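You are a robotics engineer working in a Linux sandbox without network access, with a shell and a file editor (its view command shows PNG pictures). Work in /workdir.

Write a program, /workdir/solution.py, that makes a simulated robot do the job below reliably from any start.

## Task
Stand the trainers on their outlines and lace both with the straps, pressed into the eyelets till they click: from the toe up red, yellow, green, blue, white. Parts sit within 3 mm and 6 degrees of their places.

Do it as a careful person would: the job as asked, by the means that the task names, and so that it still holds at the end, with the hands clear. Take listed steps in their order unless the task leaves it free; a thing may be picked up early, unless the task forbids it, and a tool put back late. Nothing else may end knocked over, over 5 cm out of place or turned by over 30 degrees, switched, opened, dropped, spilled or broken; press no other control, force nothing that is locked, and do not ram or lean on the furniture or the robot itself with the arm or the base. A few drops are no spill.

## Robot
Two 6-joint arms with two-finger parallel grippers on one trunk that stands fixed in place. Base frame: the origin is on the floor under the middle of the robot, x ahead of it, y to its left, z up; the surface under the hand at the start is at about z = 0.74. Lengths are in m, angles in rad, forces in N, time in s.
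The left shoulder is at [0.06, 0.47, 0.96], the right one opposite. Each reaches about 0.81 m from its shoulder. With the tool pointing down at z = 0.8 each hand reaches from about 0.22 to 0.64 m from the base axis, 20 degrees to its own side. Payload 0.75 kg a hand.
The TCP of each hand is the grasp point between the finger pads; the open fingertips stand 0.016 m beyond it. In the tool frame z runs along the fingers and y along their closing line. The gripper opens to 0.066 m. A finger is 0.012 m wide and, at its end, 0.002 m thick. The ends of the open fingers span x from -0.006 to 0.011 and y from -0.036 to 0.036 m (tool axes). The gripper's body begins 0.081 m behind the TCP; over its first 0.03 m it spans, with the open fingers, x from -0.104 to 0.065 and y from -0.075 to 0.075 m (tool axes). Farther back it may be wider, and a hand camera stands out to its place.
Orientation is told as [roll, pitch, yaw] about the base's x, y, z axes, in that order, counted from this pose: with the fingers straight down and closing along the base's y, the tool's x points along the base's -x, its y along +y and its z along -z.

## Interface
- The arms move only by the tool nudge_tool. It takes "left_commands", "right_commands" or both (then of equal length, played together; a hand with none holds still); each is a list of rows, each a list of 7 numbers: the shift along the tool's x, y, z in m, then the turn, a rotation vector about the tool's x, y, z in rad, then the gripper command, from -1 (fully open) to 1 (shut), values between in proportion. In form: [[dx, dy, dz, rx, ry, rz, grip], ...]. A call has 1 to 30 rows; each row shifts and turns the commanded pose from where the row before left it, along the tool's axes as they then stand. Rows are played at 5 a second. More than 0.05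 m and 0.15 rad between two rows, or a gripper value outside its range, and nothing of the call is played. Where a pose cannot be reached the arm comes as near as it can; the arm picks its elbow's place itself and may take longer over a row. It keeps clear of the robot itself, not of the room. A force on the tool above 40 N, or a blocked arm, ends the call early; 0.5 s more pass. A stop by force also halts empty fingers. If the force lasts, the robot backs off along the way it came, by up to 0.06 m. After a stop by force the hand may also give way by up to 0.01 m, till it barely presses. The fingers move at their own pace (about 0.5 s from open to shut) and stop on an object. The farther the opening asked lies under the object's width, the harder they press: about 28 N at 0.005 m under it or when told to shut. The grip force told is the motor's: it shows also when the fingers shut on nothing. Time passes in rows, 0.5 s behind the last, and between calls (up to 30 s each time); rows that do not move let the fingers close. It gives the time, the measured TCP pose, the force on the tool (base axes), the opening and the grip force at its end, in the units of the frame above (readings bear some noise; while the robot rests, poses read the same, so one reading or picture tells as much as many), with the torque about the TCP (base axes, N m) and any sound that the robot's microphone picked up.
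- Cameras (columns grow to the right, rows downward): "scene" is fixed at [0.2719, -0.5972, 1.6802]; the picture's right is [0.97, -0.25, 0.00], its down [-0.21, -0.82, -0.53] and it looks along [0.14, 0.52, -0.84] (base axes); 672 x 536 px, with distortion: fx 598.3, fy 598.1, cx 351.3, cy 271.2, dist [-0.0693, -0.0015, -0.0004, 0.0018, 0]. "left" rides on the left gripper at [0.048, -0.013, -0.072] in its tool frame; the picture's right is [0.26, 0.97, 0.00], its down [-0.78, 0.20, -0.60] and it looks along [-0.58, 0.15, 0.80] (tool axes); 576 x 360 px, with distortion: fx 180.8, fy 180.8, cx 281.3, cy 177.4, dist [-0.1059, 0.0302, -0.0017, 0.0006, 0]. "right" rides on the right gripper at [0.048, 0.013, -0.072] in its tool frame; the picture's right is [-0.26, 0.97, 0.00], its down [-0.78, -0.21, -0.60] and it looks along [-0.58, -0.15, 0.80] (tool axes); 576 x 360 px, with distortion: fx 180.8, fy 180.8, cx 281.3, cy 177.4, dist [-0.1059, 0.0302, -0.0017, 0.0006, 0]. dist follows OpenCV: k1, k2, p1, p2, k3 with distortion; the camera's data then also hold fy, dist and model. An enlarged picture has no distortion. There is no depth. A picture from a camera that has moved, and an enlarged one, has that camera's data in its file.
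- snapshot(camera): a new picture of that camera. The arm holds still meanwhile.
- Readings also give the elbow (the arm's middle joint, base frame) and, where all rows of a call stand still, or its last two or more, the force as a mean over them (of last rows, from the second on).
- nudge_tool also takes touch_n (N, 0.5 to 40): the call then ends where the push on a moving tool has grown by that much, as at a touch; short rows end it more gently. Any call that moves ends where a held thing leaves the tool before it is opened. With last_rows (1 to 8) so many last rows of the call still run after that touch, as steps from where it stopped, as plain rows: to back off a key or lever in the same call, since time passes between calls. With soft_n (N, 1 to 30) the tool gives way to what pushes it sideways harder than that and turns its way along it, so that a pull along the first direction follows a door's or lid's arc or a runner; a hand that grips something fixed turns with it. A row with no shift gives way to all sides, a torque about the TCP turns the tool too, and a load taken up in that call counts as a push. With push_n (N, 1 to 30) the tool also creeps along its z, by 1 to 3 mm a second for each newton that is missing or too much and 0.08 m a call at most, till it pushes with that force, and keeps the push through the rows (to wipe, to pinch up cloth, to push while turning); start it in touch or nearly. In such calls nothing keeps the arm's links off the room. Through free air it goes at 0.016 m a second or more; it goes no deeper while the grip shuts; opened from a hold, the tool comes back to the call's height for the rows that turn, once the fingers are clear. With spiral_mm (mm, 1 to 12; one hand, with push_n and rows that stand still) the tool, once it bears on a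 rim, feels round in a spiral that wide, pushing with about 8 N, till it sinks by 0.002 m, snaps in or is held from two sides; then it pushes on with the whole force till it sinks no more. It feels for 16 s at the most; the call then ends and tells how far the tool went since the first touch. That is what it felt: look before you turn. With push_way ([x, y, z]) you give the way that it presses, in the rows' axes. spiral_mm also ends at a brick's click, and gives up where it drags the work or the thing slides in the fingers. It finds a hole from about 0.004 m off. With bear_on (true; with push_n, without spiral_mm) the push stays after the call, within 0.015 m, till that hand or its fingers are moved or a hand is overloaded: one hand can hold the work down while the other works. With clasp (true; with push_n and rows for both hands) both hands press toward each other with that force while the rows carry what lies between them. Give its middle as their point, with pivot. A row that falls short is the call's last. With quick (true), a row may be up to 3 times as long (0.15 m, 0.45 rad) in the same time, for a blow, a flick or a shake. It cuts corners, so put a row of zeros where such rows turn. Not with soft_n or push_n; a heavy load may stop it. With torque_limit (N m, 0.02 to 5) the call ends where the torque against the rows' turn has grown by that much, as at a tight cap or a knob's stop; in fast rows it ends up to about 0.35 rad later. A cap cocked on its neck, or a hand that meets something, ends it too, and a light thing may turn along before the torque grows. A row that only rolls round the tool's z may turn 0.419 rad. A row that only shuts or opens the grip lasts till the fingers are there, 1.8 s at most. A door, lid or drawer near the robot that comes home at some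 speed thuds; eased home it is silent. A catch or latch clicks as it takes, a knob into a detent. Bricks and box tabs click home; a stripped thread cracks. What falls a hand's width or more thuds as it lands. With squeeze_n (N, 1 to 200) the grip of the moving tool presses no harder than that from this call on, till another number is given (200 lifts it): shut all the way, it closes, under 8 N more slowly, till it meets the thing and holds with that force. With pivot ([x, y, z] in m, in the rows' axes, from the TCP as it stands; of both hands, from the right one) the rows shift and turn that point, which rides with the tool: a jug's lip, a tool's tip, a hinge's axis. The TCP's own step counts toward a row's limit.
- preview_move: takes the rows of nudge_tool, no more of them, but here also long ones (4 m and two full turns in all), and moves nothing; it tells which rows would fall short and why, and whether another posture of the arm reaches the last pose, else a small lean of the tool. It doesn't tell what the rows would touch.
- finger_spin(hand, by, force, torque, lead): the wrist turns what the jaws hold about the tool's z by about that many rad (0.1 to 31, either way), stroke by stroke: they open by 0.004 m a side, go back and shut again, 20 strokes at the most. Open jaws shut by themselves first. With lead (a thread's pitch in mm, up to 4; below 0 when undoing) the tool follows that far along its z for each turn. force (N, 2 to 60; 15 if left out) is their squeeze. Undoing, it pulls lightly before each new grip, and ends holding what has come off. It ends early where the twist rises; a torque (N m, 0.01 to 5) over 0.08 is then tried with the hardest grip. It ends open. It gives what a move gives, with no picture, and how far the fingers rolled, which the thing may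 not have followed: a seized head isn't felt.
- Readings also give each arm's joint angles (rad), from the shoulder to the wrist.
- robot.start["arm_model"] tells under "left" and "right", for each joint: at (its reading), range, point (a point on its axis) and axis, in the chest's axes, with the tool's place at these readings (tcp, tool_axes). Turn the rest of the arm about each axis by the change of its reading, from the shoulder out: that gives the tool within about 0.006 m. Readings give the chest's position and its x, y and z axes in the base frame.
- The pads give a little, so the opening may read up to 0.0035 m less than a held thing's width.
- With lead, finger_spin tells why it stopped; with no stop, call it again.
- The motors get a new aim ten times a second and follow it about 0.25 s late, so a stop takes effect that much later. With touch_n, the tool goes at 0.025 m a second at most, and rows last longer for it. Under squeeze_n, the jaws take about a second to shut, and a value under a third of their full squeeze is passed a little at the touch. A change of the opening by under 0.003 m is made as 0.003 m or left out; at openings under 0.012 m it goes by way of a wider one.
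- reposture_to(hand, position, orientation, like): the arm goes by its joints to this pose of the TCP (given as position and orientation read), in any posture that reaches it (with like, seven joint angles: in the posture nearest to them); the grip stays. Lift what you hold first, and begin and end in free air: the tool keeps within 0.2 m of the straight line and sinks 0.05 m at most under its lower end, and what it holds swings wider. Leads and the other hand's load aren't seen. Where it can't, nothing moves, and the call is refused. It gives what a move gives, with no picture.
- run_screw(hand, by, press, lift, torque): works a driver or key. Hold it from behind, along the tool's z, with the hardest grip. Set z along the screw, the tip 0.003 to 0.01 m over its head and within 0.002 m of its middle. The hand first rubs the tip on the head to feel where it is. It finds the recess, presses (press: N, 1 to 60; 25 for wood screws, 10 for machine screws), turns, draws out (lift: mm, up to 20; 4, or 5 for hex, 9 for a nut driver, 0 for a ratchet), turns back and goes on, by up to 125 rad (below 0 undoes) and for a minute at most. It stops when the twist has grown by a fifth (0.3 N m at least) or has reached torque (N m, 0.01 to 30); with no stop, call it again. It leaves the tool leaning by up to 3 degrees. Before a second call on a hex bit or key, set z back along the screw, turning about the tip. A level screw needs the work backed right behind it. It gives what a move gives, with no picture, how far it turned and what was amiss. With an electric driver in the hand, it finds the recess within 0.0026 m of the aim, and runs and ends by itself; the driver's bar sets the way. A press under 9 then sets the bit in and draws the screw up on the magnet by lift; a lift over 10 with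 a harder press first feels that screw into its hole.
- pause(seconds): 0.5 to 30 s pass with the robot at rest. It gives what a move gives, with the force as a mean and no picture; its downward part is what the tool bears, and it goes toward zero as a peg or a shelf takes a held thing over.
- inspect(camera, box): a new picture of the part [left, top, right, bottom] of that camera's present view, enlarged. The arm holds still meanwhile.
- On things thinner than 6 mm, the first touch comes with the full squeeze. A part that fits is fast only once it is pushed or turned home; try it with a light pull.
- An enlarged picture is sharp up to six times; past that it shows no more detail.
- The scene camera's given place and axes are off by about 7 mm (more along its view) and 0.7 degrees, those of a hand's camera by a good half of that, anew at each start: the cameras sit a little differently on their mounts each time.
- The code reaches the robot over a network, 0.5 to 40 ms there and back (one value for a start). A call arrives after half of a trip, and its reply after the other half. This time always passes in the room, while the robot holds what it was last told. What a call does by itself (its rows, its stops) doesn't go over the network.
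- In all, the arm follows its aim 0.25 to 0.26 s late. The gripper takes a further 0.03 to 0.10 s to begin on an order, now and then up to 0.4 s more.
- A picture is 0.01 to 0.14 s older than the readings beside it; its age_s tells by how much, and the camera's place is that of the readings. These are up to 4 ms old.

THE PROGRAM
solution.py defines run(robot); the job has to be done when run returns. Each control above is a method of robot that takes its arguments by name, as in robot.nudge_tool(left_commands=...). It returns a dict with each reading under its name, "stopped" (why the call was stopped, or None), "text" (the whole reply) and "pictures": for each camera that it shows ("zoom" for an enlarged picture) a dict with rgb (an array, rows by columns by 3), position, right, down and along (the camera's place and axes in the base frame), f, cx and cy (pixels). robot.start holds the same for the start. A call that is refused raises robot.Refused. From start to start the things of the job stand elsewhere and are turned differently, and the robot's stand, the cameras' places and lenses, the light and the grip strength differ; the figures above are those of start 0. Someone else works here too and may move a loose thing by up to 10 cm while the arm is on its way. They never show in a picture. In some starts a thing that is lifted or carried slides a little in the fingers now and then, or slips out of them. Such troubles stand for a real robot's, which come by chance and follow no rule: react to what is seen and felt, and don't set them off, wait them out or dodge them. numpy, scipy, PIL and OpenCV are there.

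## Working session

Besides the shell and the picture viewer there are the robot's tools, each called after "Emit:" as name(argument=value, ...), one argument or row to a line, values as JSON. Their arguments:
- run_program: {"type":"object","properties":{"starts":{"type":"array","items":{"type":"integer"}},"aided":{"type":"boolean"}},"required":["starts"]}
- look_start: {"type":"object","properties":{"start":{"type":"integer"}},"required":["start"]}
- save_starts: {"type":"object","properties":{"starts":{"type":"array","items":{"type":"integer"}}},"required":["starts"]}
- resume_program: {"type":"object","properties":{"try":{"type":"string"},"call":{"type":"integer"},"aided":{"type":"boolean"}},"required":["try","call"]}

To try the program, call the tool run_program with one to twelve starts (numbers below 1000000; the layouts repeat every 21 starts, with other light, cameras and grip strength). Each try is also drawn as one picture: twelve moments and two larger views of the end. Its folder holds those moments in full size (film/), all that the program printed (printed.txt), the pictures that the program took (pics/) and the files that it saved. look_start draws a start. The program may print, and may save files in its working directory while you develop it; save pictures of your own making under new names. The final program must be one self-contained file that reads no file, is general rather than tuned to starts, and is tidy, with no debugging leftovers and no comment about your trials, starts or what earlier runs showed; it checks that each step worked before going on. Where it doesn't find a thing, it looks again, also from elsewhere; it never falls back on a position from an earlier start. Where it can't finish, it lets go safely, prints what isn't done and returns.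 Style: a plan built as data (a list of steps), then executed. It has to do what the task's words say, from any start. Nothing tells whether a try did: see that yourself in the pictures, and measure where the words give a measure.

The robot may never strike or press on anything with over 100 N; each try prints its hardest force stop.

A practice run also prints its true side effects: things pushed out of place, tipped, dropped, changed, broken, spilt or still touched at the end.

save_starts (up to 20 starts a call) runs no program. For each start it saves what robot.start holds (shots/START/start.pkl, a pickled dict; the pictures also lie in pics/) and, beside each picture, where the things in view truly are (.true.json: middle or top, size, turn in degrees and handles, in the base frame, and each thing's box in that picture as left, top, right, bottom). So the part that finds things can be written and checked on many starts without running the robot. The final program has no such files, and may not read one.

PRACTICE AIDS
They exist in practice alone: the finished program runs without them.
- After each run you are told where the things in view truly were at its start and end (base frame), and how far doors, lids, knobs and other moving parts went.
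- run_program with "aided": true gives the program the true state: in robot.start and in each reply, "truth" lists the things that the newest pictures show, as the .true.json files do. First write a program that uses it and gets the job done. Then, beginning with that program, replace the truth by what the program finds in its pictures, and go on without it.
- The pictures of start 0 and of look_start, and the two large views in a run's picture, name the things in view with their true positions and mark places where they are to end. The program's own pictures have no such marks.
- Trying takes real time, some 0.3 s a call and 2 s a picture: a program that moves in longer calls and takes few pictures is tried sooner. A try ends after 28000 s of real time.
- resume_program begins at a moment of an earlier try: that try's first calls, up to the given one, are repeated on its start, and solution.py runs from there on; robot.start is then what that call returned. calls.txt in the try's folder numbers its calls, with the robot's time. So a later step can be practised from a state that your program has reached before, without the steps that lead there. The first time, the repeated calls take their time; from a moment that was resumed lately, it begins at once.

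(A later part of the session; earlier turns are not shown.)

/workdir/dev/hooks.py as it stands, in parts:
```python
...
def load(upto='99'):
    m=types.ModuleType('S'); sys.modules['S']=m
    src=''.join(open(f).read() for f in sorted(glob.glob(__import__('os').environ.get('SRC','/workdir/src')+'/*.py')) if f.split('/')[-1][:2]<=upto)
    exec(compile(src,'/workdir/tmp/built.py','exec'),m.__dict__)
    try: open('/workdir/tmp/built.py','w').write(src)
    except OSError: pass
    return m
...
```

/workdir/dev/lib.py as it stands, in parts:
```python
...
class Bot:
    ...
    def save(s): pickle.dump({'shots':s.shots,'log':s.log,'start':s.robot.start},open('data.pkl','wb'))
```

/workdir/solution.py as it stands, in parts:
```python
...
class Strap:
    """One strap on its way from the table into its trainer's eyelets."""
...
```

Emit:
run_program(
  starts=[1036,1037,1038,1039,1040,1041,1042,1043,1044,1045],
)

```text
start 1036: the program ran to its end; ended at 931 s after 908 calls; force stops 1, the hardest at 40 N; side effects: none; picture: runs/107_start1036/film.png
truly, at the start (base frame, m): washed left trainer middle [0.571, -0.2, 0.801], turned 90.0 degrees; washed right trainer middle [0.593, 0.212, 0.801], turned 88.0 degrees; red lace strap middle [0.353, -0.072, 0.744], turned -177.0 degrees; yellow lace strap middle [0.363, -0.224, 0.744], turned -50.0 degrees; green lace strap middle [0.263, -0.179, 0.744], turned -9.0 degrees; blue lace strap middle [0.248, -0.293, 0.744], turned -173.0 degrees; white lace strap middle [0.485, -0.313, 0.757], turned -90.0 degrees; red lace strap middle [0.289, 0.396, 0.744], turned 164.0 degrees; yellow lace strap middle [0.625, 0.467, 0.744], turned 6.0 degrees; green lace strap middle [0.737, 0.355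, 0.744], turned -155.0 degrees; blue lace strap middle [0.339, 0.117, 0.744], turned 165.0 degrees; white lace strap middle [0.525, 0.353, 0.757], turned -90.0 degrees; tongue of the washed left trainer middle [0.573, -0.202, 0.828], turned to -0.0 degrees (shut 0.0, open 50.0); pleated air filter middle [0.435, -0.48, 0.75], turned -90.0 degrees; filter grille middle [0.518, -0.48, 0.747], turned -90.0 degrees; cartridge cap middle [0.6, -0.407, 0.753], turned -90.0 degrees
truly, at the end (base frame, m): washed left trainer middle [0.562, -0.048, 0.813], turned 89.0 degrees; washed right trainer middle [0.561, 0.088, 0.813], turned 89.0 degrees; red lace strap middle [0.527, -0.05, 0.836], turned 88.0 degrees; yellow lace strap middle [0.543, -0.05, 0.845], turned 89.0 degrees; green lace strap middle [0.559, -0.05, 0.854], turned 89.0 degrees; blue lace strap middle [0.575, -0.051, 0.863], turned 89.0 degrees; white lace strap middle [0.592, -0.051, 0.87], turned -90.0 degrees; red lace strap middle [0.527, 0.09, 0.836], turned 90.0 degrees; yellow lace strap middle [0.543, 0.09, 0.845], turned 90.0 degrees; green lace strap middle [0.559, 0.09, 0.854], turned 91.0 degrees; blue lace strap middle [0.575, 0.09, 0.863], turned 90.0 degrees; white lace strap middle [0.591, 0.09, 0.87], turned 90.0 degrees
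truly, parts that move: tongue of the washed left trainer turns from 0 (shut) to 50 (open) degrees: -0 at the start, -0 to -0 on the way, -0 at the end; tongue of the washed right trainer turns from 0 (shut) to 50 (open) degrees: -0 at the start, -0 to -0 on the way, -0 at the end
Both trainers stand on their outlines and are laced.

start 1037: the program ran to its end; ended at 798 s after 748 calls; force stops 3, the hardest at 40 N; side effects: none; picture: runs/107_start1037/film.png
truly, at the start (base frame, m): washed left trainer middle [0.575, -0.244, 0.801], turned 93.0 degrees; washed right trainer middle [0.56, 0.186, 0.801], turned 90.0 degrees; red lace strap middle [0.716, -0.356, 0.744], turned 4.0 degrees; yellow lace strap middle [0.605, -0.363, 0.757], turned -90.0 degrees; green lace strap middle [0.445, -0.363, 0.757], turned -90.0 degrees; blue lace strap middle [0.295, -0.263, 0.744], turned 7.0 degrees; white lace strap middle [0.332, -0.173, 0.744], turned 120.0 degrees; red lace strap middle [0.302, 0.11, 0.744], turned -96.0 degrees; yellow lace strap middle [0.351, 0.099, 0.744], turned -88.0 degrees; blue lace strap middle [0.469, 0.275, 0.757], turned -172.0 degrees; white lace strap middle [0.325, 0.299, 0.744], turned 130.0 degrees; tongue of the washed left trainer middle [0.577, -0.246, 0.828], turned to -0.0 degrees (shut 0.0, open 50.0); tongue of the washed right trainer middle [0.562, 0.187, 0.828], turned to -0.0 degrees (shut 0.0, open 50.0)
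truly, at the end (base frame, m): washed left trainer middle [0.56, -0.098, 0.813], turned 89.0 degrees; washed right trainer middle [0.559, 0.038, 0.813], turned 91.0 degrees; red lace strap middle [0.526, -0.099, 0.836], turned 88.0 degrees; yellow lace strap middle [0.542, -0.1, 0.845], turned -92.0 degrees; green lace strap middle [0.558, -0.1, 0.854], turned -92.0 degrees; blue lace strap middle [0.574, -0.101, 0.863], turned 90.0 degrees; white lace strap middle [0.59, -0.101, 0.87], turned 90.0 degrees; red lace strap middle [0.525, 0.039, 0.836], turned 91.0 degrees; yellow lace strap middle [0.541, 0.04, 0.845], turned 92.0 degrees; green lace strap middle [0.557, 0.04, 0.854], turned 91.0 degrees; blue lace strap middle [0.573, 0.04, 0.863], turned 91.0 degrees; white lace strap middle [0.589, 0.041, 0.87], turned 91.0 degrees
truly, parts that move: tongue of the washed left trainer turns from 0 (shut) to 50 (open) degrees: -0 at the start, -0 to -0 on the way, -0 at the end; tongue of the washed right trainer turns from 0 (shut) to 50 (open) degrees: -0 at the start, -0 to -0 on the way, -0 at the end
Both trainers stand on their outlines and are laced.

start 1038: the program ran to its end; ended at 807 s after 787 calls; force stops 0; side effects: none; picture: runs/107_start1038/film.png
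truly, at the start (base frame, m): washed left trainer middle [0.578, -0.243, 0.801], turned 91.0 degrees; washed right trainer middle [0.484, 0.175, 0.801], turned 91.0 degrees; red lace strap middle [0.356, -0.37, 0.744], turned -39.0 degrees; yellow lace strap middle [0.605, -0.363, 0.757], turned -90.0 degrees; green lace strap middle [0.412, -0.403, 0.744], turned -94.0 degrees; blue lace strap middle [0.565, -0.363, 0.757], turned -90.0 degrees; white lace strap middle [0.323, -0.008, 0.744], turned 71.0 degrees; red lace strap middle [0.407, 0.289, 0.744], turned 72.0 degrees; yellow lace strap middle [0.527, 0.359, 0.744], turned -11.0 degrees; green lace strap middle [0.681, 0.212, 0.744], turned -147.0 degrees; blue lace strap middle [0.689, 0.295, 0.744], turned -137.0 degrees; white lace strap middle [0.302, 0.303, 0.744], turned 51.0 degrees; tongue of the washed right trainer middle [0.486, 0.176, 0.828], turned to -0.0 degrees (shut 0.0, open 50.0); tongue of the washed left trainer middle [0.58, -0.245, 0.828], turned to -0.0 degrees (shut 0.0, open 50.0)
truly, at the end (base frame, m): washed left trainer middle [0.558, -0.097, 0.813], turned 89.0 degrees; washed right trainer middle [0.561, 0.038, 0.813], turned 91.0 degrees; red lace strap middle [0.524, -0.098, 0.836], turned 88.0 degrees; yellow lace strap middle [0.54, -0.099, 0.845], turned 89.0 degrees; green lace strap middle [0.556, -0.099, 0.854], turned 89.0 degrees; blue lace strap middle [0.572, -0.099, 0.863], turned -91.0 degrees; white lace strap middle [0.588, -0.099, 0.87], turned 90.0 degrees; red lace strap middle [0.526, 0.039, 0.836], turned 92.0 degrees; yellow lace strap middle [0.542, 0.039, 0.845], turned 92.0 degrees; green lace strap middle [0.559, 0.04, 0.854], turned 92.0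 degrees; blue lace strap middle [0.575, 0.04, 0.863], turned 92.0 degrees; white lace strap middle [0.591, 0.04, 0.87], turned 91.0 degrees
truly, parts that move: tongue of the washed right trainer turns from 0 (shut) to 50 (open) degrees: -0 at the start, -0 to -0 on the way, -0 at the end; tongue of the washed left trainer turns from 0 (shut) to 50 (open) degrees: -0 at the start, -0 to -0 on the way, -0 at the end
Both trainers stand on their outlines and are laced.

start 1039: the program ran to its end; ended at 807 s after 754 calls; force stops 1, the hardest at 40 N; side effects: none; picture: runs/107_start1039/film.png
truly, at the start (base frame, m): washed left trainer middle [0.601, -0.229, 0.801], turned 87.0 degrees; washed right trainer middle [0.564, 0.162, 0.801], turned 86.0 degrees; red lace strap middle [0.28, -0.135, 0.744], turned 88.0 degrees; yellow lace strap middle [0.281, -0.341, 0.744], turned -105.0 degrees; green lace strap middle [0.726, -0.369, 0.744], turned 77.0 degrees; blue lace strap middle [0.565, -0.363, 0.757], turned -90.0 degrees; white lace strap middle [0.485, -0.363, 0.757], turned -90.0 degrees; red lace strap middle [0.314, 0.329, 0.744], turned 154.0 degrees; yellow lace strap middle [0.284, 0.189, 0.744], turned 77.0 degrees; green lace strap middle [0.618, 0.358, 0.744], turned -175.0 degrees; blue lace strap middle [0.351, 0.027, 0.744], turned -124.0 degrees; white lace strap middle [0.525, 0.303, 0.757], turned -90.0 degrees; tongue of the washed left trainer middle [0.603, -0.231, 0.828], turned to -0.0 degrees (shut 0.0, open 50.0); tongue of the washed right trainer middle [0.566, 0.163, 0.828], turned to -0.0 degrees (shut 0.0, open 50.0); pleated air filter middle [0.435, -0.53, 0.75], turned -90.0 degrees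; cartridge cap middle [0.6, -0.457, 0.753], turned -90.0 degrees
truly, at the end (base frame, m): washed left trainer middle [0.56, -0.097, 0.813], turned 89.0 degrees; washed right trainer middle [0.559, 0.037, 0.813], turned 91.0 degrees; red lace strap middle [0.525, -0.098, 0.836], turned 88.0 degrees; yellow lace strap middle [0.541, -0.099, 0.845], turned 87.0 degrees; green lace strap middle [0.557, -0.099, 0.854], turned 87.0 degrees; blue lace strap middle [0.573, -0.1, 0.863], turned 88.0 degrees; white lace strap middle [0.589, -0.1, 0.87], turned 87.0 degrees; red lace strap middle [0.525, 0.038, 0.836], turned 92.0 degrees; yellow lace strap middle [0.541, 0.039, 0.845], turned 91.0 degrees; green lace strap middle [0.557, 0.039, 0.854], turned 92.0 degrees; blue lace strap middle [0.573, 0.04, 0.863], turned 90.0 degrees; white lace strap middle [0.589, 0.04, 0.87], turned 91.0 degrees
truly, parts that move: tongue of the washed left trainer turns from 0 (shut) to 50 (open) degrees: -0 at the start, -0 to -0 on the way, -0 at the end; tongue of the washed right trainer turns from 0 (shut) to 50 (open) degrees: -0 at the start, -0 to -0 on the way, -0 at the end
Both trainers stand on their outlines and are laced.

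start 1040: the program ran to its end; ended at 443 s after 461 calls; force stops 0; side effects: none; picture: runs/107_start1040/film.png
truly, at the start (base frame, m): washed left trainer middle [0.554, -0.228, 0.801], turned 94.0 degrees; washed right trainer middle [0.573, 0.173, 0.801], turned 90.0 degrees; red lace strap middle [0.345, -0.16, 0.744], turned 77.0 degrees; yellow lace strap middle [0.353, -0.24, 0.744], turned -59.0 degrees; green lace strap middle [0.445, -0.363, 0.757], turned -90.0 degrees; blue lace strap middle [0.699, -0.344, 0.744], turned 26.0 degrees; white lace strap middle [0.285, -0.25, 0.744], turned 90.0 degrees; red lace strap middle [0.632, 0.397, 0.744], turned -28.0 degrees; yellow lace strap middle [0.3, 0.312, 0.744], turned -1.0 degrees; green lace strap middle [0.72, 0.305, 0.744], turned 91.0 degrees; blue lace strap middle [0.247, 0.183, 0.744], turned 60.0 degrees; white lace strap middle [0.525, 0.303, 0.757], turned -90.0 degrees; tongue of the washed left trainer middle [0.555, -0.23, 0.828], turned to -0.0 degrees (shut 0.0, open 50.0); tongue of the washed right trainer middle [0.575, 0.174, 0.828], turned to -0.0 degrees (shut 0.0, open 50.0); pleated air filter middle [0.435, -0.53, 0.75], turned -90.0 degrees
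truly, at the end (base frame, m): washed left trainer middle [0.559, -0.099, 0.813], turned 90.0 degrees; washed right trainer middle [0.56, 0.037, 0.813], turned 90.0 degrees; red lace strap middle [0.525, -0.1, 0.836], turned 89.0 degrees; yellow lace strap middle [0.541, -0.101, 0.845], turned 88.0 degrees; green lace strap middle [0.557, -0.101, 0.854], turned 89.0 degrees; blue lace strap middle [0.573, -0.101, 0.863], turned 89.0 degrees; white lace strap middle [0.589, -0.101, 0.87], turned 90.0 degrees; yellow lace strap middle [0.3, 0.312, 0.744], turned -1.0 degrees; green lace strap middle [0.72, 0.305, 0.744], turned 91.0 degrees; blue lace strap middle [0.247, 0.183, 0.744], turned 60.0 degrees; white lace strap middle [0.525, 0.303, 0.757], turned -90.0 degrees
truly, parts that move: tongue of the washed left trainer turns from 0 (shut) to 50 (open) degrees: -0 at the start, -0 to -0 on the way, -0 at the end; tongue of the washed right trainer turns from 0 (shut) to 50 (open) degrees: -0 at the start, -0 to -0 on the way, -0 at the end
Not done: lace right red - the red strap of the right trainer is out of reach
Not done: lace right yellow - an earlier step failed
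Not done: lace right green - an earlier step failed
Not done: lace right blue - an earlier step failed
Not done: lace right white - an earlier step failed
Not done: centre right - an earlier step failed
Not done: inspect right - an earlier step failed

start 1041: the program ran to its end; ended at 982 s after 901 calls; force stops 11, the hardest at 40 N; side effects: none; picture: runs/107_start1041/film.png
truly, at the start (base frame, m): washed left trainer middle [0.445, -0.228, 0.801], turned 89.0 degrees; washed right trainer middle [0.596, 0.17, 0.801], turned 88.0 degrees; red lace strap middle [0.667, -0.349, 0.744], turned -110.0 degrees; yellow lace strap middle [0.328, -0.353, 0.744], turned 84.0 degrees; green lace strap middle [0.322, -0.022, 0.744], turned 117.0 degrees; blue lace strap middle [0.573, -0.32, 0.757], turned -23.0 degrees; white lace strap middle [0.681, -0.203, 0.744], turned -100.0 degrees; red lace strap middle [0.565, 0.303, 0.757], turned -90.0 degrees; yellow lace strap middle [0.697, 0.283, 0.744], turned 114.0 degrees; green lace strap middle [0.316, 0.133, 0.744], turned 74.0 degrees; tongue of the washed left trainer middle [0.447, -0.23, 0.828], turned to -0.0 degrees (shut 0.0, open 50.0); tongue of the washed right trainer middle [0.597, 0.171, 0.828], turned to -0.0 degrees (shut 0.0, open 50.0); cartridge cap middle [0.6, -0.457, 0.753], turned -90.0 degrees; pleated air filter middle [0.435, -0.53, 0.75], turned -90.0 degrees; filter grille middle [0.518, -0.53, 0.747], turned -90.0 degrees; shoe nozzle middle [0.613, -0.534, 0.774], turned -110.0 degrees
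truly, at the end (base frame, m): washed left trainer middle [0.559, -0.098, 0.813], turned 89.0 degrees; washed right trainer middle [0.559, 0.039, 0.813], turned 90.0 degrees; red lace strap middle [0.525, -0.099, 0.836], turned 88.0 degrees; yellow lace strap middle [0.541, -0.099, 0.845], turned 89.0 degrees; green lace strap middle [0.557, -0.1, 0.854], turned 89.0 degrees; blue lace strap middle [0.573, -0.1, 0.863], turned 89.0 degrees; white lace strap middle [0.589, -0.1, 0.87], turned 89.0 degrees; red lace strap middle [0.525, 0.04, 0.836], turned -89.0 degrees; yellow lace strap middle [0.541, 0.04, 0.845], turned 90.0 degrees; green lace strap middle [0.557, 0.041, 0.854], turned 91.0 degrees; blue lace strap middle [0.573, 0.041, 0.863], turned 91.0 degrees; white lace strap middle [0.589, 0.041, 0.87], turned 90.0 degrees
truly, parts that move: tongue of the washed left trainer turns from 0 (shut) to 50 (open) degrees: -0 at the start, -0 to -0 on the way, -0 at the end; tongue of the washed right trainer turns from 0 (shut) to 50 (open) degrees: -0 at the start, -0 to -0 on the way, -0 at the end
Both trainers stand on their outlines and are laced.

start 1042: the program ran to its end; ended at 944 s after 859 calls; force stops 2, the hardest at 40 N; side effects: none; picture: runs/107_start1042/film.png
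truly, at the start (base frame, m): washed left trainer middle [0.49, -0.237, 0.801], turned 92.0 degrees; washed right trainer middle [0.577, 0.185, 0.801], turned 91.0 degrees; red lace strap middle [0.71, -0.379, 0.744], turned 106.0 degrees; yellow lace strap middle [0.694, -0.251, 0.744], turned 13.0 degrees; green lace strap middle [0.445, -0.363, 0.757], turned -90.0 degrees; blue lace strap middle [0.268, -0.323, 0.744], turned 149.0 degrees; white lace strap middle [0.363, -0.42, 0.744], turned -26.0 degrees; yellow lace strap middle [0.34, 0.289, 0.744], turned -122.0 degrees; green lace strap middle [0.612, 0.414, 0.744], turned 143.0 degrees; blue lace strap middle [0.343, 0.122, 0.744], turned -135.0 degrees; white lace strap middle [0.5, 0.349, 0.755], turned -30.0 degrees; tongue of the washed left trainer middle [0.492, -0.239, 0.828], turned to -0.0 degrees (shut 0.0, open 50.0); tongue of the washed right trainer middle [0.579, 0.186, 0.828], turned to -0.0 degrees (shut 0.0, open 50.0)
truly, at the end (base frame, m): washed left trainer middle [0.561, -0.097, 0.813], turned 89.0 degrees; washed right trainer middle [0.558, 0.038, 0.813], turned 91.0 degrees; red lace strap middle [0.526, -0.098, 0.836], turned 88.0 degrees; yellow lace strap middle [0.542, -0.099, 0.845], turned 87.0 degrees; green lace strap middle [0.558, -0.099, 0.854], turned 89.0 degrees; blue lace strap middle [0.574, -0.099, 0.863], turned 89.0 degrees; white lace strap middle [0.59, -0.1, 0.87], turned 87.0 degrees; red lace strap middle [0.524, 0.039, 0.836], turned 91.0 degrees; yellow lace strap middle [0.54, 0.04, 0.845], turned 92.0 degrees; green lace strap middle [0.556, 0.04, 0.854], turned 91.0 degrees; blue lace strap middle [0.572, 0.04, 0.863], turned 91.0 degrees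; white lace strap middle [0.588, 0.04, 0.87], turned -88.0 degrees
truly, parts that move: tongue of the washed left trainer turns from 0 (shut) to 50 (open) degrees: -0 at the start, -0 to -0 on the way, -0 at the end; tongue of the washed right trainer turns from 0 (shut) to 50 (open) degrees: -0 at the start, -0 to -0 on the way, -0 at the end
Both trainers stand on their outlines and are laced.

start 1043: the program ran to its end; ended at 935 s after 871 calls; force stops 9, the hardest at 50 N; side effects: none; picture: runs/107_start1043/film.png
truly, at the start (base frame, m): washed left trainer middle [0.558, -0.249, 0.801], turned 88.0 degrees; washed right trainer middle [0.586, 0.19, 0.801], turned 91.0 degrees; red lace strap middle [0.525, -0.363, 0.757], turned -90.0 degrees; yellow lace strap middle [0.605, -0.363, 0.757], turned -90.0 degrees; green lace strap middle [0.487, -0.361, 0.758], turned 119.0 degrees; blue lace strap middle [0.69, -0.392, 0.744], turned 66.0 degrees; white lace strap middle [0.334, -0.233, 0.744], turned 56.0 degrees; red lace strap middle [0.64, 0.316, 0.744], turned -55.0 degrees; yellow lace strap middle [0.268, 0.18, 0.744], turned 51.0 degrees; green lace strap middle [0.634, 0.395, 0.744], turned 1.0 degrees; blue lace strap middle [0.332, 0.034, 0.744], turned -90.0 degrees; white lace strap middle [0.525, 0.303, 0.757], turned -90.0 degrees; tongue of the washed left trainer middle [0.56, -0.252, 0.828], turned to -0.0 degrees (shut 0.0, open 50.0); tongue of the washed right trainer middle [0.588, 0.191, 0.828], turned to -0.0 degrees (shut 0.0, open 50.0); cartridge cap middle [0.6, -0.457, 0.753], turned -90.0 degrees; pleated air filter middle [0.435, -0.53, 0.75], turned -90.0 degrees
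truly, at the end (base frame, m): washed left trainer middle [0.559, -0.097, 0.813], turned 89.0 degrees; washed right trainer middle [0.559, 0.038, 0.813], turned 91.0 degrees; red lace strap middle [0.525, -0.098, 0.836], turned -92.0 degrees; yellow lace strap middle [0.541, -0.099, 0.845], turned -92.0 degrees; green lace strap middle [0.557, -0.099, 0.854], turned 87.0 degrees; blue lace strap middle [0.573, -0.1, 0.863], turned 88.0 degrees; white lace strap middle [0.589, -0.1, 0.87], turned 88.0 degrees; red lace strap middle [0.525, 0.039, 0.836], turned 91.0 degrees; yellow lace strap middle [0.541, 0.039, 0.845], turned 91.0 degrees; green lace strap middle [0.557, 0.04, 0.854], turned 91.0 degrees; blue lace strap middle [0.573, 0.04, 0.863], turned 91.0 degrees; white lace strap middle [0.589, 0.04, 0.87], turned 92.0 degrees
truly, parts that move: tongue of the washed left trainer turns from 0 (shut) to 50 (open) degrees: -0 at the start, -0 to -0 on the way, -0 at the end; tongue of the washed right trainer turns from 0 (shut) to 50 (open) degrees: -0 at the start, -0 to -0 on the way, -0 at the end
Both trainers stand on their outlines and are laced.

start 1044: the program ran to its end; ended at 676 s after 615 calls; force stops 0; side effects: none; picture: runs/107_start1044/film.png
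truly, at the start (base frame, m): washed left trainer middle [0.577, -0.229, 0.801], turned 96.0 degrees; washed right trainer middle [0.562, 0.177, 0.801], turned 90.0 degrees; red lace strap middle [0.754, -0.36, 0.744], turned -131.0 degrees; yellow lace strap middle [0.637, -0.358, 0.744], turned -88.0 degrees; green lace strap middle [0.296, -0.241, 0.744], turned 141.0 degrees; blue lace strap middle [0.565, -0.363, 0.757], turned -90.0 degrees; white lace strap middle [0.485, -0.363, 0.757], turned -90.0 degrees; red lace strap middle [0.593, 0.357, 0.744], turned -173.0 degrees; yellow lace strap middle [0.281, 0.265, 0.744], turned -7.0 degrees; green lace strap middle [0.684, 0.317, 0.744], turned 132.0 degrees; blue lace strap middle [0.319, 0.008, 0.744], turned 13.0 degrees; white lace strap middle [0.296, 0.189, 0.744], turned 130.0 degrees; tongue of the washed right trainer middle [0.563, 0.179, 0.828], turned to -0.0 degrees (shut 0.0, open 50.0); tongue of the washed left trainer middle [0.579, -0.231, 0.828], turned to -0.0 degrees (shut 0.0, open 50.0); blue foam bottle middle [0.53, 0.415, 0.793], turned -90.0 degrees
truly, at the end (base frame, m): washed left trainer middle [0.56, -0.098, 0.813], turned 89.0 degrees; washed right trainer middle [0.56, 0.038, 0.813], turned 91.0 degrees; red lace strap middle [0.526, -0.099, 0.836], turned 88.0 degrees; yellow lace strap middle [0.542, -0.099, 0.845], turned 88.0 degrees; green lace strap middle [0.558, -0.1, 0.854], turned 89.0 degrees; blue lace strap middle [0.574, -0.1, 0.863], turned -92.0 degrees; white lace strap middle [0.59, -0.1, 0.87], turned -92.0 degrees; red lace strap middle [0.526, 0.039, 0.836], turned 91.0 degrees; yellow lace strap middle [0.542, 0.04, 0.845], turned 92.0 degrees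; green lace strap middle [0.558, 0.04, 0.854], turned 92.0 degrees; blue lace strap middle [0.574, 0.04, 0.863], turned 92.0 degrees; white lace strap middle [0.59, 0.04, 0.87], turned 91.0 degrees
truly, parts that move: tongue of the washed right trainer turns from 0 (shut) to 50 (open) degrees: -0 at the start, -0 to -0 on the way, -0 at the end; tongue of the washed left trainer turns from 0 (shut) to 50 (open) degrees: -0 at the start, -0 to -0 on the way, -0 at the end
Both trainers stand on their outlines and are laced.

start 1045: the program ran to its end; ended at 746 s after 696 calls; force stops 1, the hardest at 40 N; side effects: none; picture: runs/107_start1045/film.png
truly, at the start (base frame, m): washed left trainer middle [0.595, -0.239, 0.801], turned 94.0 degrees; washed right trainer middle [0.583, 0.176, 0.801], turned 85.0 degrees; red lace strap middle [0.28, -0.306, 0.744], turned 10.0 degrees; yellow lace strap middle [0.378, -0.243, 0.744], turned 39.0 degrees; green lace strap middle [0.445, -0.363, 0.757], turned -90.0 degrees; blue lace strap middle [0.361, -0.411, 0.744], turned -87.0 degrees; white lace strap middle [0.689, -0.345, 0.744], turned -17.0 degrees; red lace strap middle [0.302, 0.028, 0.744], turned 139.0 degrees; yellow lace strap middle [0.646, 0.35, 0.744], turned -135.0 degrees; green lace strap middle [0.605, 0.303, 0.757], turned -90.0 degrees; blue lace strap middle [0.628, 0.43, 0.744], turned -36.0 degrees; white lace strap middle [0.382, 0.134, 0.744], turned -102.0 degrees; tongue of the washed right trainer middle [0.585, 0.177, 0.828], turned to -0.0 degrees (shut 0.0, open 50.0); tongue of the washed left trainer middle [0.597, -0.241, 0.828], turned to -0.0 degrees (shut 0.0, open 50.0)
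truly, at the end (base frame, m): washed left trainer middle [0.56, -0.099, 0.813], turned 90.0 degrees; washed right trainer middle [0.56, 0.039, 0.813], turned 89.0 degrees; red lace strap middle [0.526, -0.1, 0.836], turned 89.0 degrees; yellow lace strap middle [0.542, -0.101, 0.845], turned 89.0 degrees; green lace strap middle [0.558, -0.101, 0.854], turned 89.0 degrees; blue lace strap middle [0.574, -0.101, 0.863], turned 90.0 degrees; white lace strap middle [0.59, -0.101, 0.87], turned 90.0 degrees; red lace strap middle [0.526, 0.041, 0.836], turned 89.0 degrees; yellow lace strap middle [0.542, 0.041, 0.845], turned 90.0 degrees; green lace strap middle [0.558, 0.041, 0.854], turned -91.0 degrees; blue lace strap middle [0.574, 0.041, 0.863], turned 89.0 degrees; white lace strap middle [0.59, 0.041, 0.87], turned 89.0 degrees
truly, parts that move: tongue of the washed right trainer turns from 0 (shut) to 50 (open) degrees: -0 at the start, -0 to -0 on the way, -0 at the end; tongue of the washed left trainer turns from 0 (shut) to 50 (open) degrees: -0 at the start, -0 to -0 on the way, -0 at the end
Both trainers stand on their outlines and are laced.
```

```bash
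cd /workdir; cat tmp/chk.py; for n in $(seq 1036 1045); do echo "$n: $(grep -av '^\s*$' runs/107_start$n/printed.txt | head -5)"; done
```

```text
import sys,glob,os
for d in sorted(glob.glob(f'/workdir/runs/{sys.argv[1]}_*')):
    print(d.split('/')[-1], open(d+'/printed.txt').read().strip()[:300].replace('\n',' | '), sorted(os.listdir(d))[:8] if len(sys.argv)>2 else '')
1036: Both trainers stand on their outlines and are laced.
1037: Both trainers stand on their outlines and are laced.
1038: Both trainers stand on their outlines and are laced.
1039: Both trainers stand on their outlines and are laced.
1040: Not done: lace right red - the red strap of the right trainer is out of reach
Not done: lace right yellow - an earlier step failed
Not done: lace right green - an earlier step failed
Not done: lace right blue - an earlier step failed
Not done: lace right white - an earlier step failed
1041: Both trainers stand on their outlines and are laced.
1042: Both trainers stand on their outlines and are laced.
1043: Both trainers stand on their outlines and are laced.
1044: Both trainers stand on their outlines and are laced.
1045: Both trainers stand on their outlines and are laced.
```

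```bash
cd /workdir; cmp solution.py tmp/solution_v4.py && echo "solution = v4"; cat tmp/looks.py; ls runs/107_start1040 | head; ls runs/107_start1040/pics | wc -l; head -3 runs/107_start1040/calls.txt | cut -c1-250; for n in $(seq 1036 1045); do echo "$n snaps $(grep -ac snap runs/107_start$n/calls.txt) pops $(grep -ac pop runs/107_start$n/calls.txt) thud $(grep -ac thud runs/107_start$n/calls.txt) slips $(grep -ac 'held thing' runs/107_start$n/calls.txt)"; done
```

```text
solution = v4
import json,glob,sys,numpy as np
run=sys.argv[1]; a,b=map(float,sys.argv[2:4]); step=float(sys.argv[4])
ts=[float(l.split()[1]) for l in open(f'/workdir/runs/{run}/calls.txt') if l.strip().endswith('inspect')]
fs=sorted(glob.glob(f'/workdir/runs/{run}/pics/*_zoom.json'),key=lambda f:int(f.split('/')[-1].split('_')[0]))
print(len(ts),len(fs)); last=-99; out=[]
for t,f in zip(ts,fs):
    if a<t<b and t-last>=step:
        d=json.load(open(f)); last=t; p=np.array(d['position'])
        R=np.c_[d['right'],d['down'],d['along']]; w=288 if p[2]<1.3 else 336; ray=R@[(w-d['cx'])/d['f'],(180-d['cy'])/d['f'],1]; h=0.85 if 0.42<p[0]<0.6 and abs(p[1]+.03)<.13 else 0.745; q=p+ray*(h-p[2])/ray[2]
        out.append(f"{t:.0f}s#{f.split('/')[-1].split('_')[0]} "+('scene' if p[2]>1.3 else f'({q[0]:.2f},{q[1]:.2f})'))
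print('; '.join(out))
calls.txt
film
film.png
pics
printed.txt
solution.py
392
1 2.6 s nudge_tool
2 2.6 s inspect
3 2.6 s inspect
1036 snaps 0 pops 0 thud 0 slips 0
1037 snaps 0 pops 0 thud 0 slips 0
1038 snaps 0 pops 0 thud 0 slips 0
1039 snaps 0 pops 0 thud 0 slips 0
1040 snaps 0 pops 0 thud 0 slips 0
1041 snaps 0 pops 0 thud 0 slips 0
1042 snaps 0 pops 0 thud 0 slips 0
1043 snaps 0 pops 0 thud 0 slips 0
1044 snaps 0 pops 0 thud 0 slips 0
1045 snaps 0 pops 0 thud 0 slips 0
```

View /workdir/runs/107_start1040/film.png

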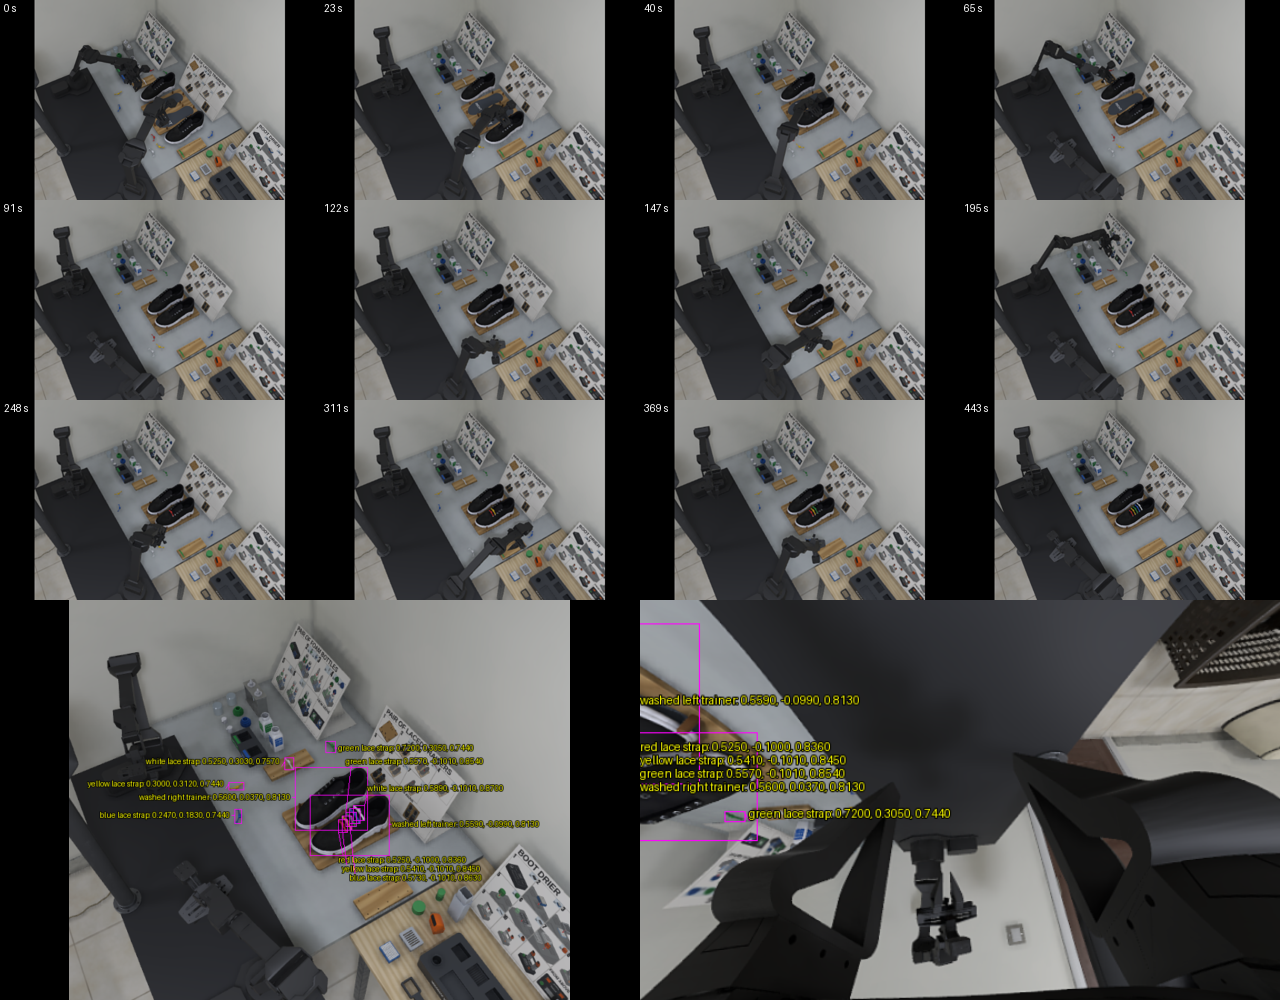

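```bash
cd /workdir; python3 tmp/looks.py 107_start1040 165 235 0; awk '$2>165 && $2<235{print $4}' runs/107_start1040/calls.txt | uniq -c | tr '\n' ';' | sed 's/  */ /g'; echo; cat tmp/sheet.py
```

```text
193 193
165s#206 (0.35,-0.34); 171s#209 (0.93,-0.12); 173s#211 (0.55,-0.08); 174s#213 (0.55,-0.08); 176s#215 (0.52,-0.08); 180s#220 (0.51,-0.08); 181s#223 (0.51,-0.08); 195s#231 (0.64,0.40); 195s#232 (0.64,0.40); 200s#235 (0.64,0.40); 201s#237 (0.64,0.39); 202s#239 (0.63,0.39); 206s#244 (0.63,0.40); 217s#251 (0.60,0.19); 217s#252 (0.61,0.19); 217s#253 (0.73,0.12); 222s#256 scene; 222s#257 scene; 222s#258 scene; 222s#259 scene; 222s#260 scene; 222s#261 scene; 222s#262 scene; 222s#263 scene; 222s#264 scene; 227s#267 (0.52,0.04); 227s#268 (0.54,0.02); 228s#269 (0.65,0.11); 230s#272 (0.68,0.22); 230s#273 (0.69,0.22); 230s#274 (0.73,0.11); 230s#275 (0.73,0.11); 232s#278 (0.73,0.11); 232s#279 (0.74,0.11); 232s#280 (0.74,0.11); 234s#283 (0.73,0.11); 234s#284 (0.74,0.11); 234s#286 (0.74,0.11)
 1 nudge_tool; 1 inspect; 1 nudge_tool; 1 inspect; 1 nudge_tool; 1 inspect; 1 nudge_tool; 1 inspect; 1 nudge_tool; 1 inspect; 4 nudge_tool; 1 inspect; 1 nudge_tool; 1 inspect; 4 nudge_tool; 1 preview_move; 1 nudge_tool; 2 inspect; 1 preview_move; 1 nudge_tool; 1 inspect; 1 nudge_tool; 1 inspect; 1 nudge_tool; 1 inspect; 3 nudge_tool; 1 inspect; 4 nudge_tool; 1 preview_move; 1 nudge_tool; 3 inspect; 1 nudge_tool; 9 inspect; 1 preview_move; 1 nudge_tool; 3 inspect; 1 preview_move; 1 nudge_tool; 4 inspect; 1 preview_move; 1 nudge_tool; 3 inspect; 1 preview_move; 1 nudge_tool; 3 inspect;
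import sys,glob,cv2,numpy as np
run=sys.argv[1]; a,b=map(int,sys.argv[2:4]); cols=int(sys.argv[4]) if len(sys.argv)>4 else 5
fs=sorted(glob.glob(f'/workdir/runs/{run}/pics/*_zoom.png'),key=lambda f:int(f.split('/')[-1].split('_')[0]))
ims=[]
for f in fs:
    n=int(f.split('/')[-1].split('_')[0])
    if a<=n<=b:
        im=cv2.resize(cv2.imread(f),(288,180),interpolation=cv2.INTER_AREA); cv2.putText(im,str(n),(3,14),0,.5,(0,255,255)); ims.append(im)
ims+=[0*ims[0]]*(-len(ims)%cols)
cv2.imwrite('/workdir/tmp/m.png',np.vstack([np.hstack(ims[i:i+cols]) for i in range(0,len(ims),cols)]))
```

```bash
cd /workdir; python3 - <<'EOF'
import numpy as np
ends={1036:[(.562,-.048),(.561,.088)],1037:[(.56,-.098),(.559,.038)],1038:[(.558,-.097),(.561,.038)],1039:[(.56,-.097),(.559,.037)],
1041:[(.559,-.098),(.559,.039)],1042:[(.561,-.097),(.558,.038)],1043:[(.559,-.097),(.559,.038)],1044:[(.56,-.098),(.56,.038)],1045:[(.56,-.099),(.56,.039)]}
for n,e in ends.items():
    t=np.array([(.56,-.0977),(.56,.0383)])+[0,.05*(n%21==7)]
    print(n,(np.linalg.norm(np.array(e)-t,axis=1)*1e3).round(1))
from PIL import Image
import glob
ims=[]
for n in ends:
    im=Image.open(f'runs/107_start{n}/film.png').convert('RGB'); w,h=im.size
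    ims.append(im.crop((960,400,1280,600)).resize((480,300)))
s=Image.new('RGB',(1440,900))
for i,im in enumerate(ims): s.paste(im,(i%3*480,i//3*300))
s.save('tmp/ends107.png')
EOF
```

```text
1036 [2. 1.]
1037 [0.3 1. ]
1038 [2.1 1. ]
1039 [0.7 1.6]
1041 [1.  1.2]
1042 [1.2 2. ]
1043 [1.2 1. ]
1044 [0.3 0.3]
1045 [1.3 0.7]
```

View /workdir/tmp/ends107.png

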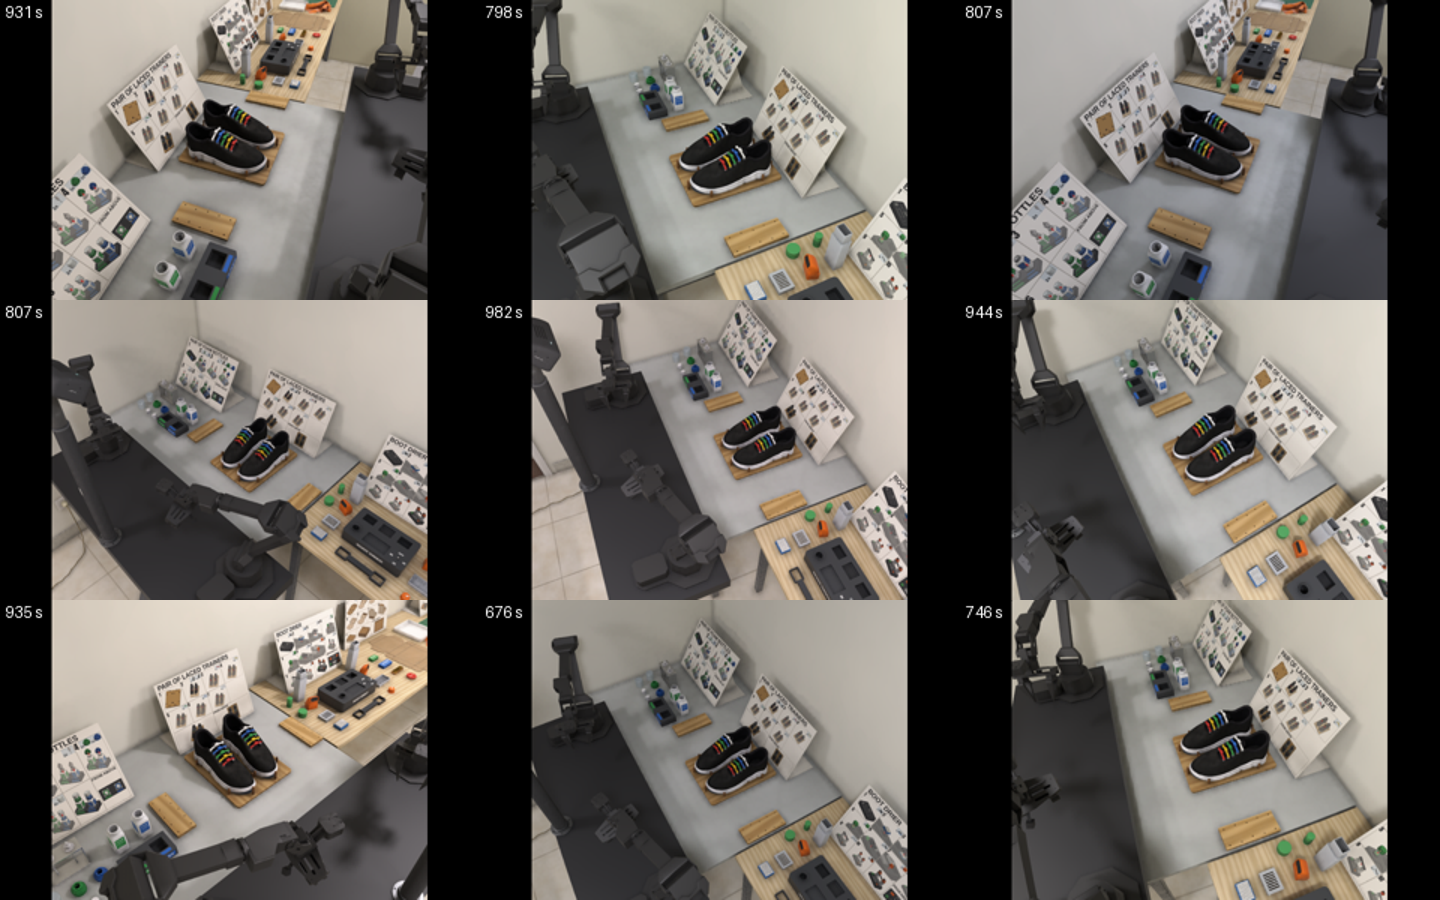

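```bash
cd /workdir; python3 tmp/sheet.py 107_start1040 231 286 5; for n in $(seq 1036 1045); do echo "$n scene-looks at: $(python3 tmp/looks.py 107_start$n 0 2000 0 | tr ';' '\n' | grep scene | sed 's/s#.*//' | uniq | tr -d '\n')"; done
```

```text
1036 scene-looks at:  6 7 90
1037 scene-looks at:  7 91 92
1038 scene-looks at:  6 7 92 93 621 622
1039 scene-looks at:  6 7 87 88 101
1040 scene-looks at:  7 91 222
1041 scene-looks at:  8 9 95 96 354 355
1042 scene-looks at:  7 96 97
1043 scene-looks at:  7 111 121 297 710
1044 scene-looks at:  7 70 104
1045 scene-looks at:  7 94
```

View /workdir/tmp/m.png

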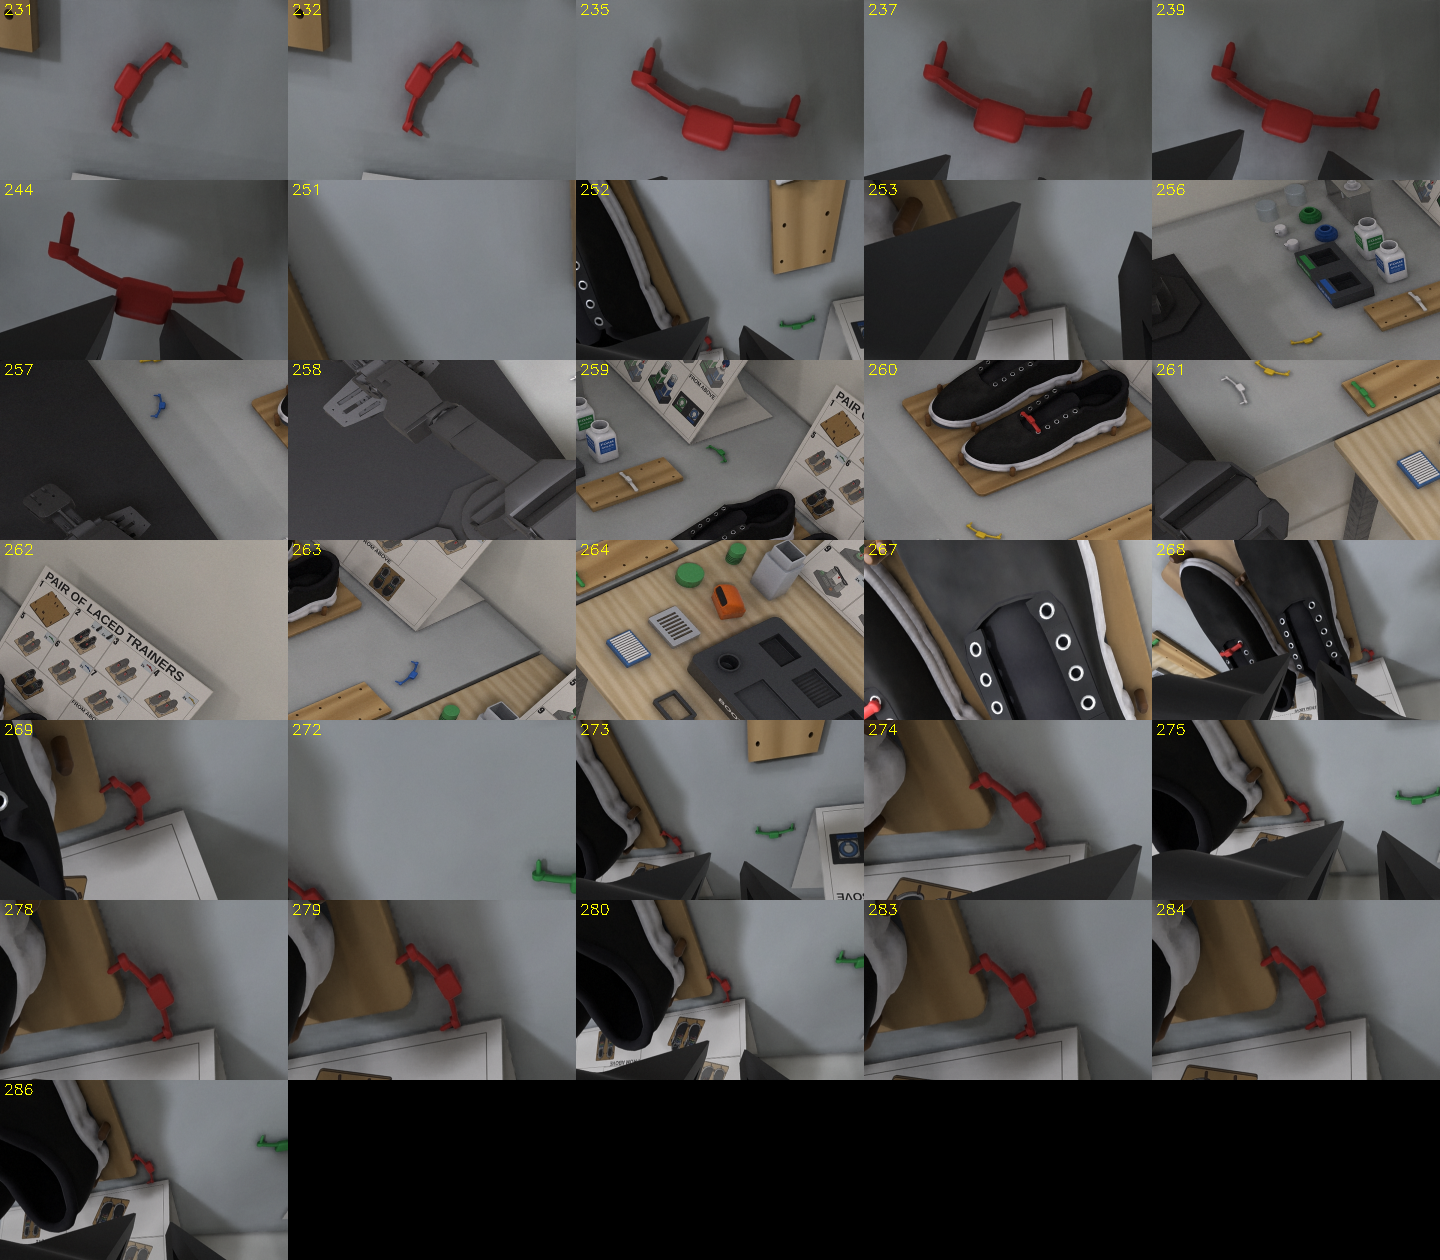

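```bash
cd /workdir; python3 - <<'EOF'
import glob,cv2,json,numpy as np
rows=[]
for n,t1 in ((1038,621),(1041,354),(1043,297),(1043,710)):
    run=f'runs/107_start{n}'
    ts=[float(l.split()[1]) for l in open(run+'/calls.txt') if l.strip().endswith('inspect')]
    fs=sorted(glob.glob(run+'/pics/*_zoom.png'),key=lambda f:int(f.split('/')[-1].split('_')[0]))
    hand=[(t,f) for t,f in zip(ts,fs) if json.load(open(f[:-3]+'json'))['position'][2]<1.3]
    pick=[x for x in hand if x[0]<t1][-9:]+[x for x in hand if x[0]>t1][:3]
    for t,f in pick:
        im=cv2.resize(cv2.imread(f),(240,150),interpolation=cv2.INTER_AREA); cv2.putText(im,f'{n} {t:.0f}s',(3,14),0,.5,(0,255,255)); rows.append(im)
cv2.imwrite('tmp/m.png',np.vstack([np.hstack(rows[i:i+6]) for i in range(0,len(rows),6)]))
EOF
cmp solution.py runs/107_start1040/solution.py && echo "final file = tested file"
```

```text
final file = tested file
```

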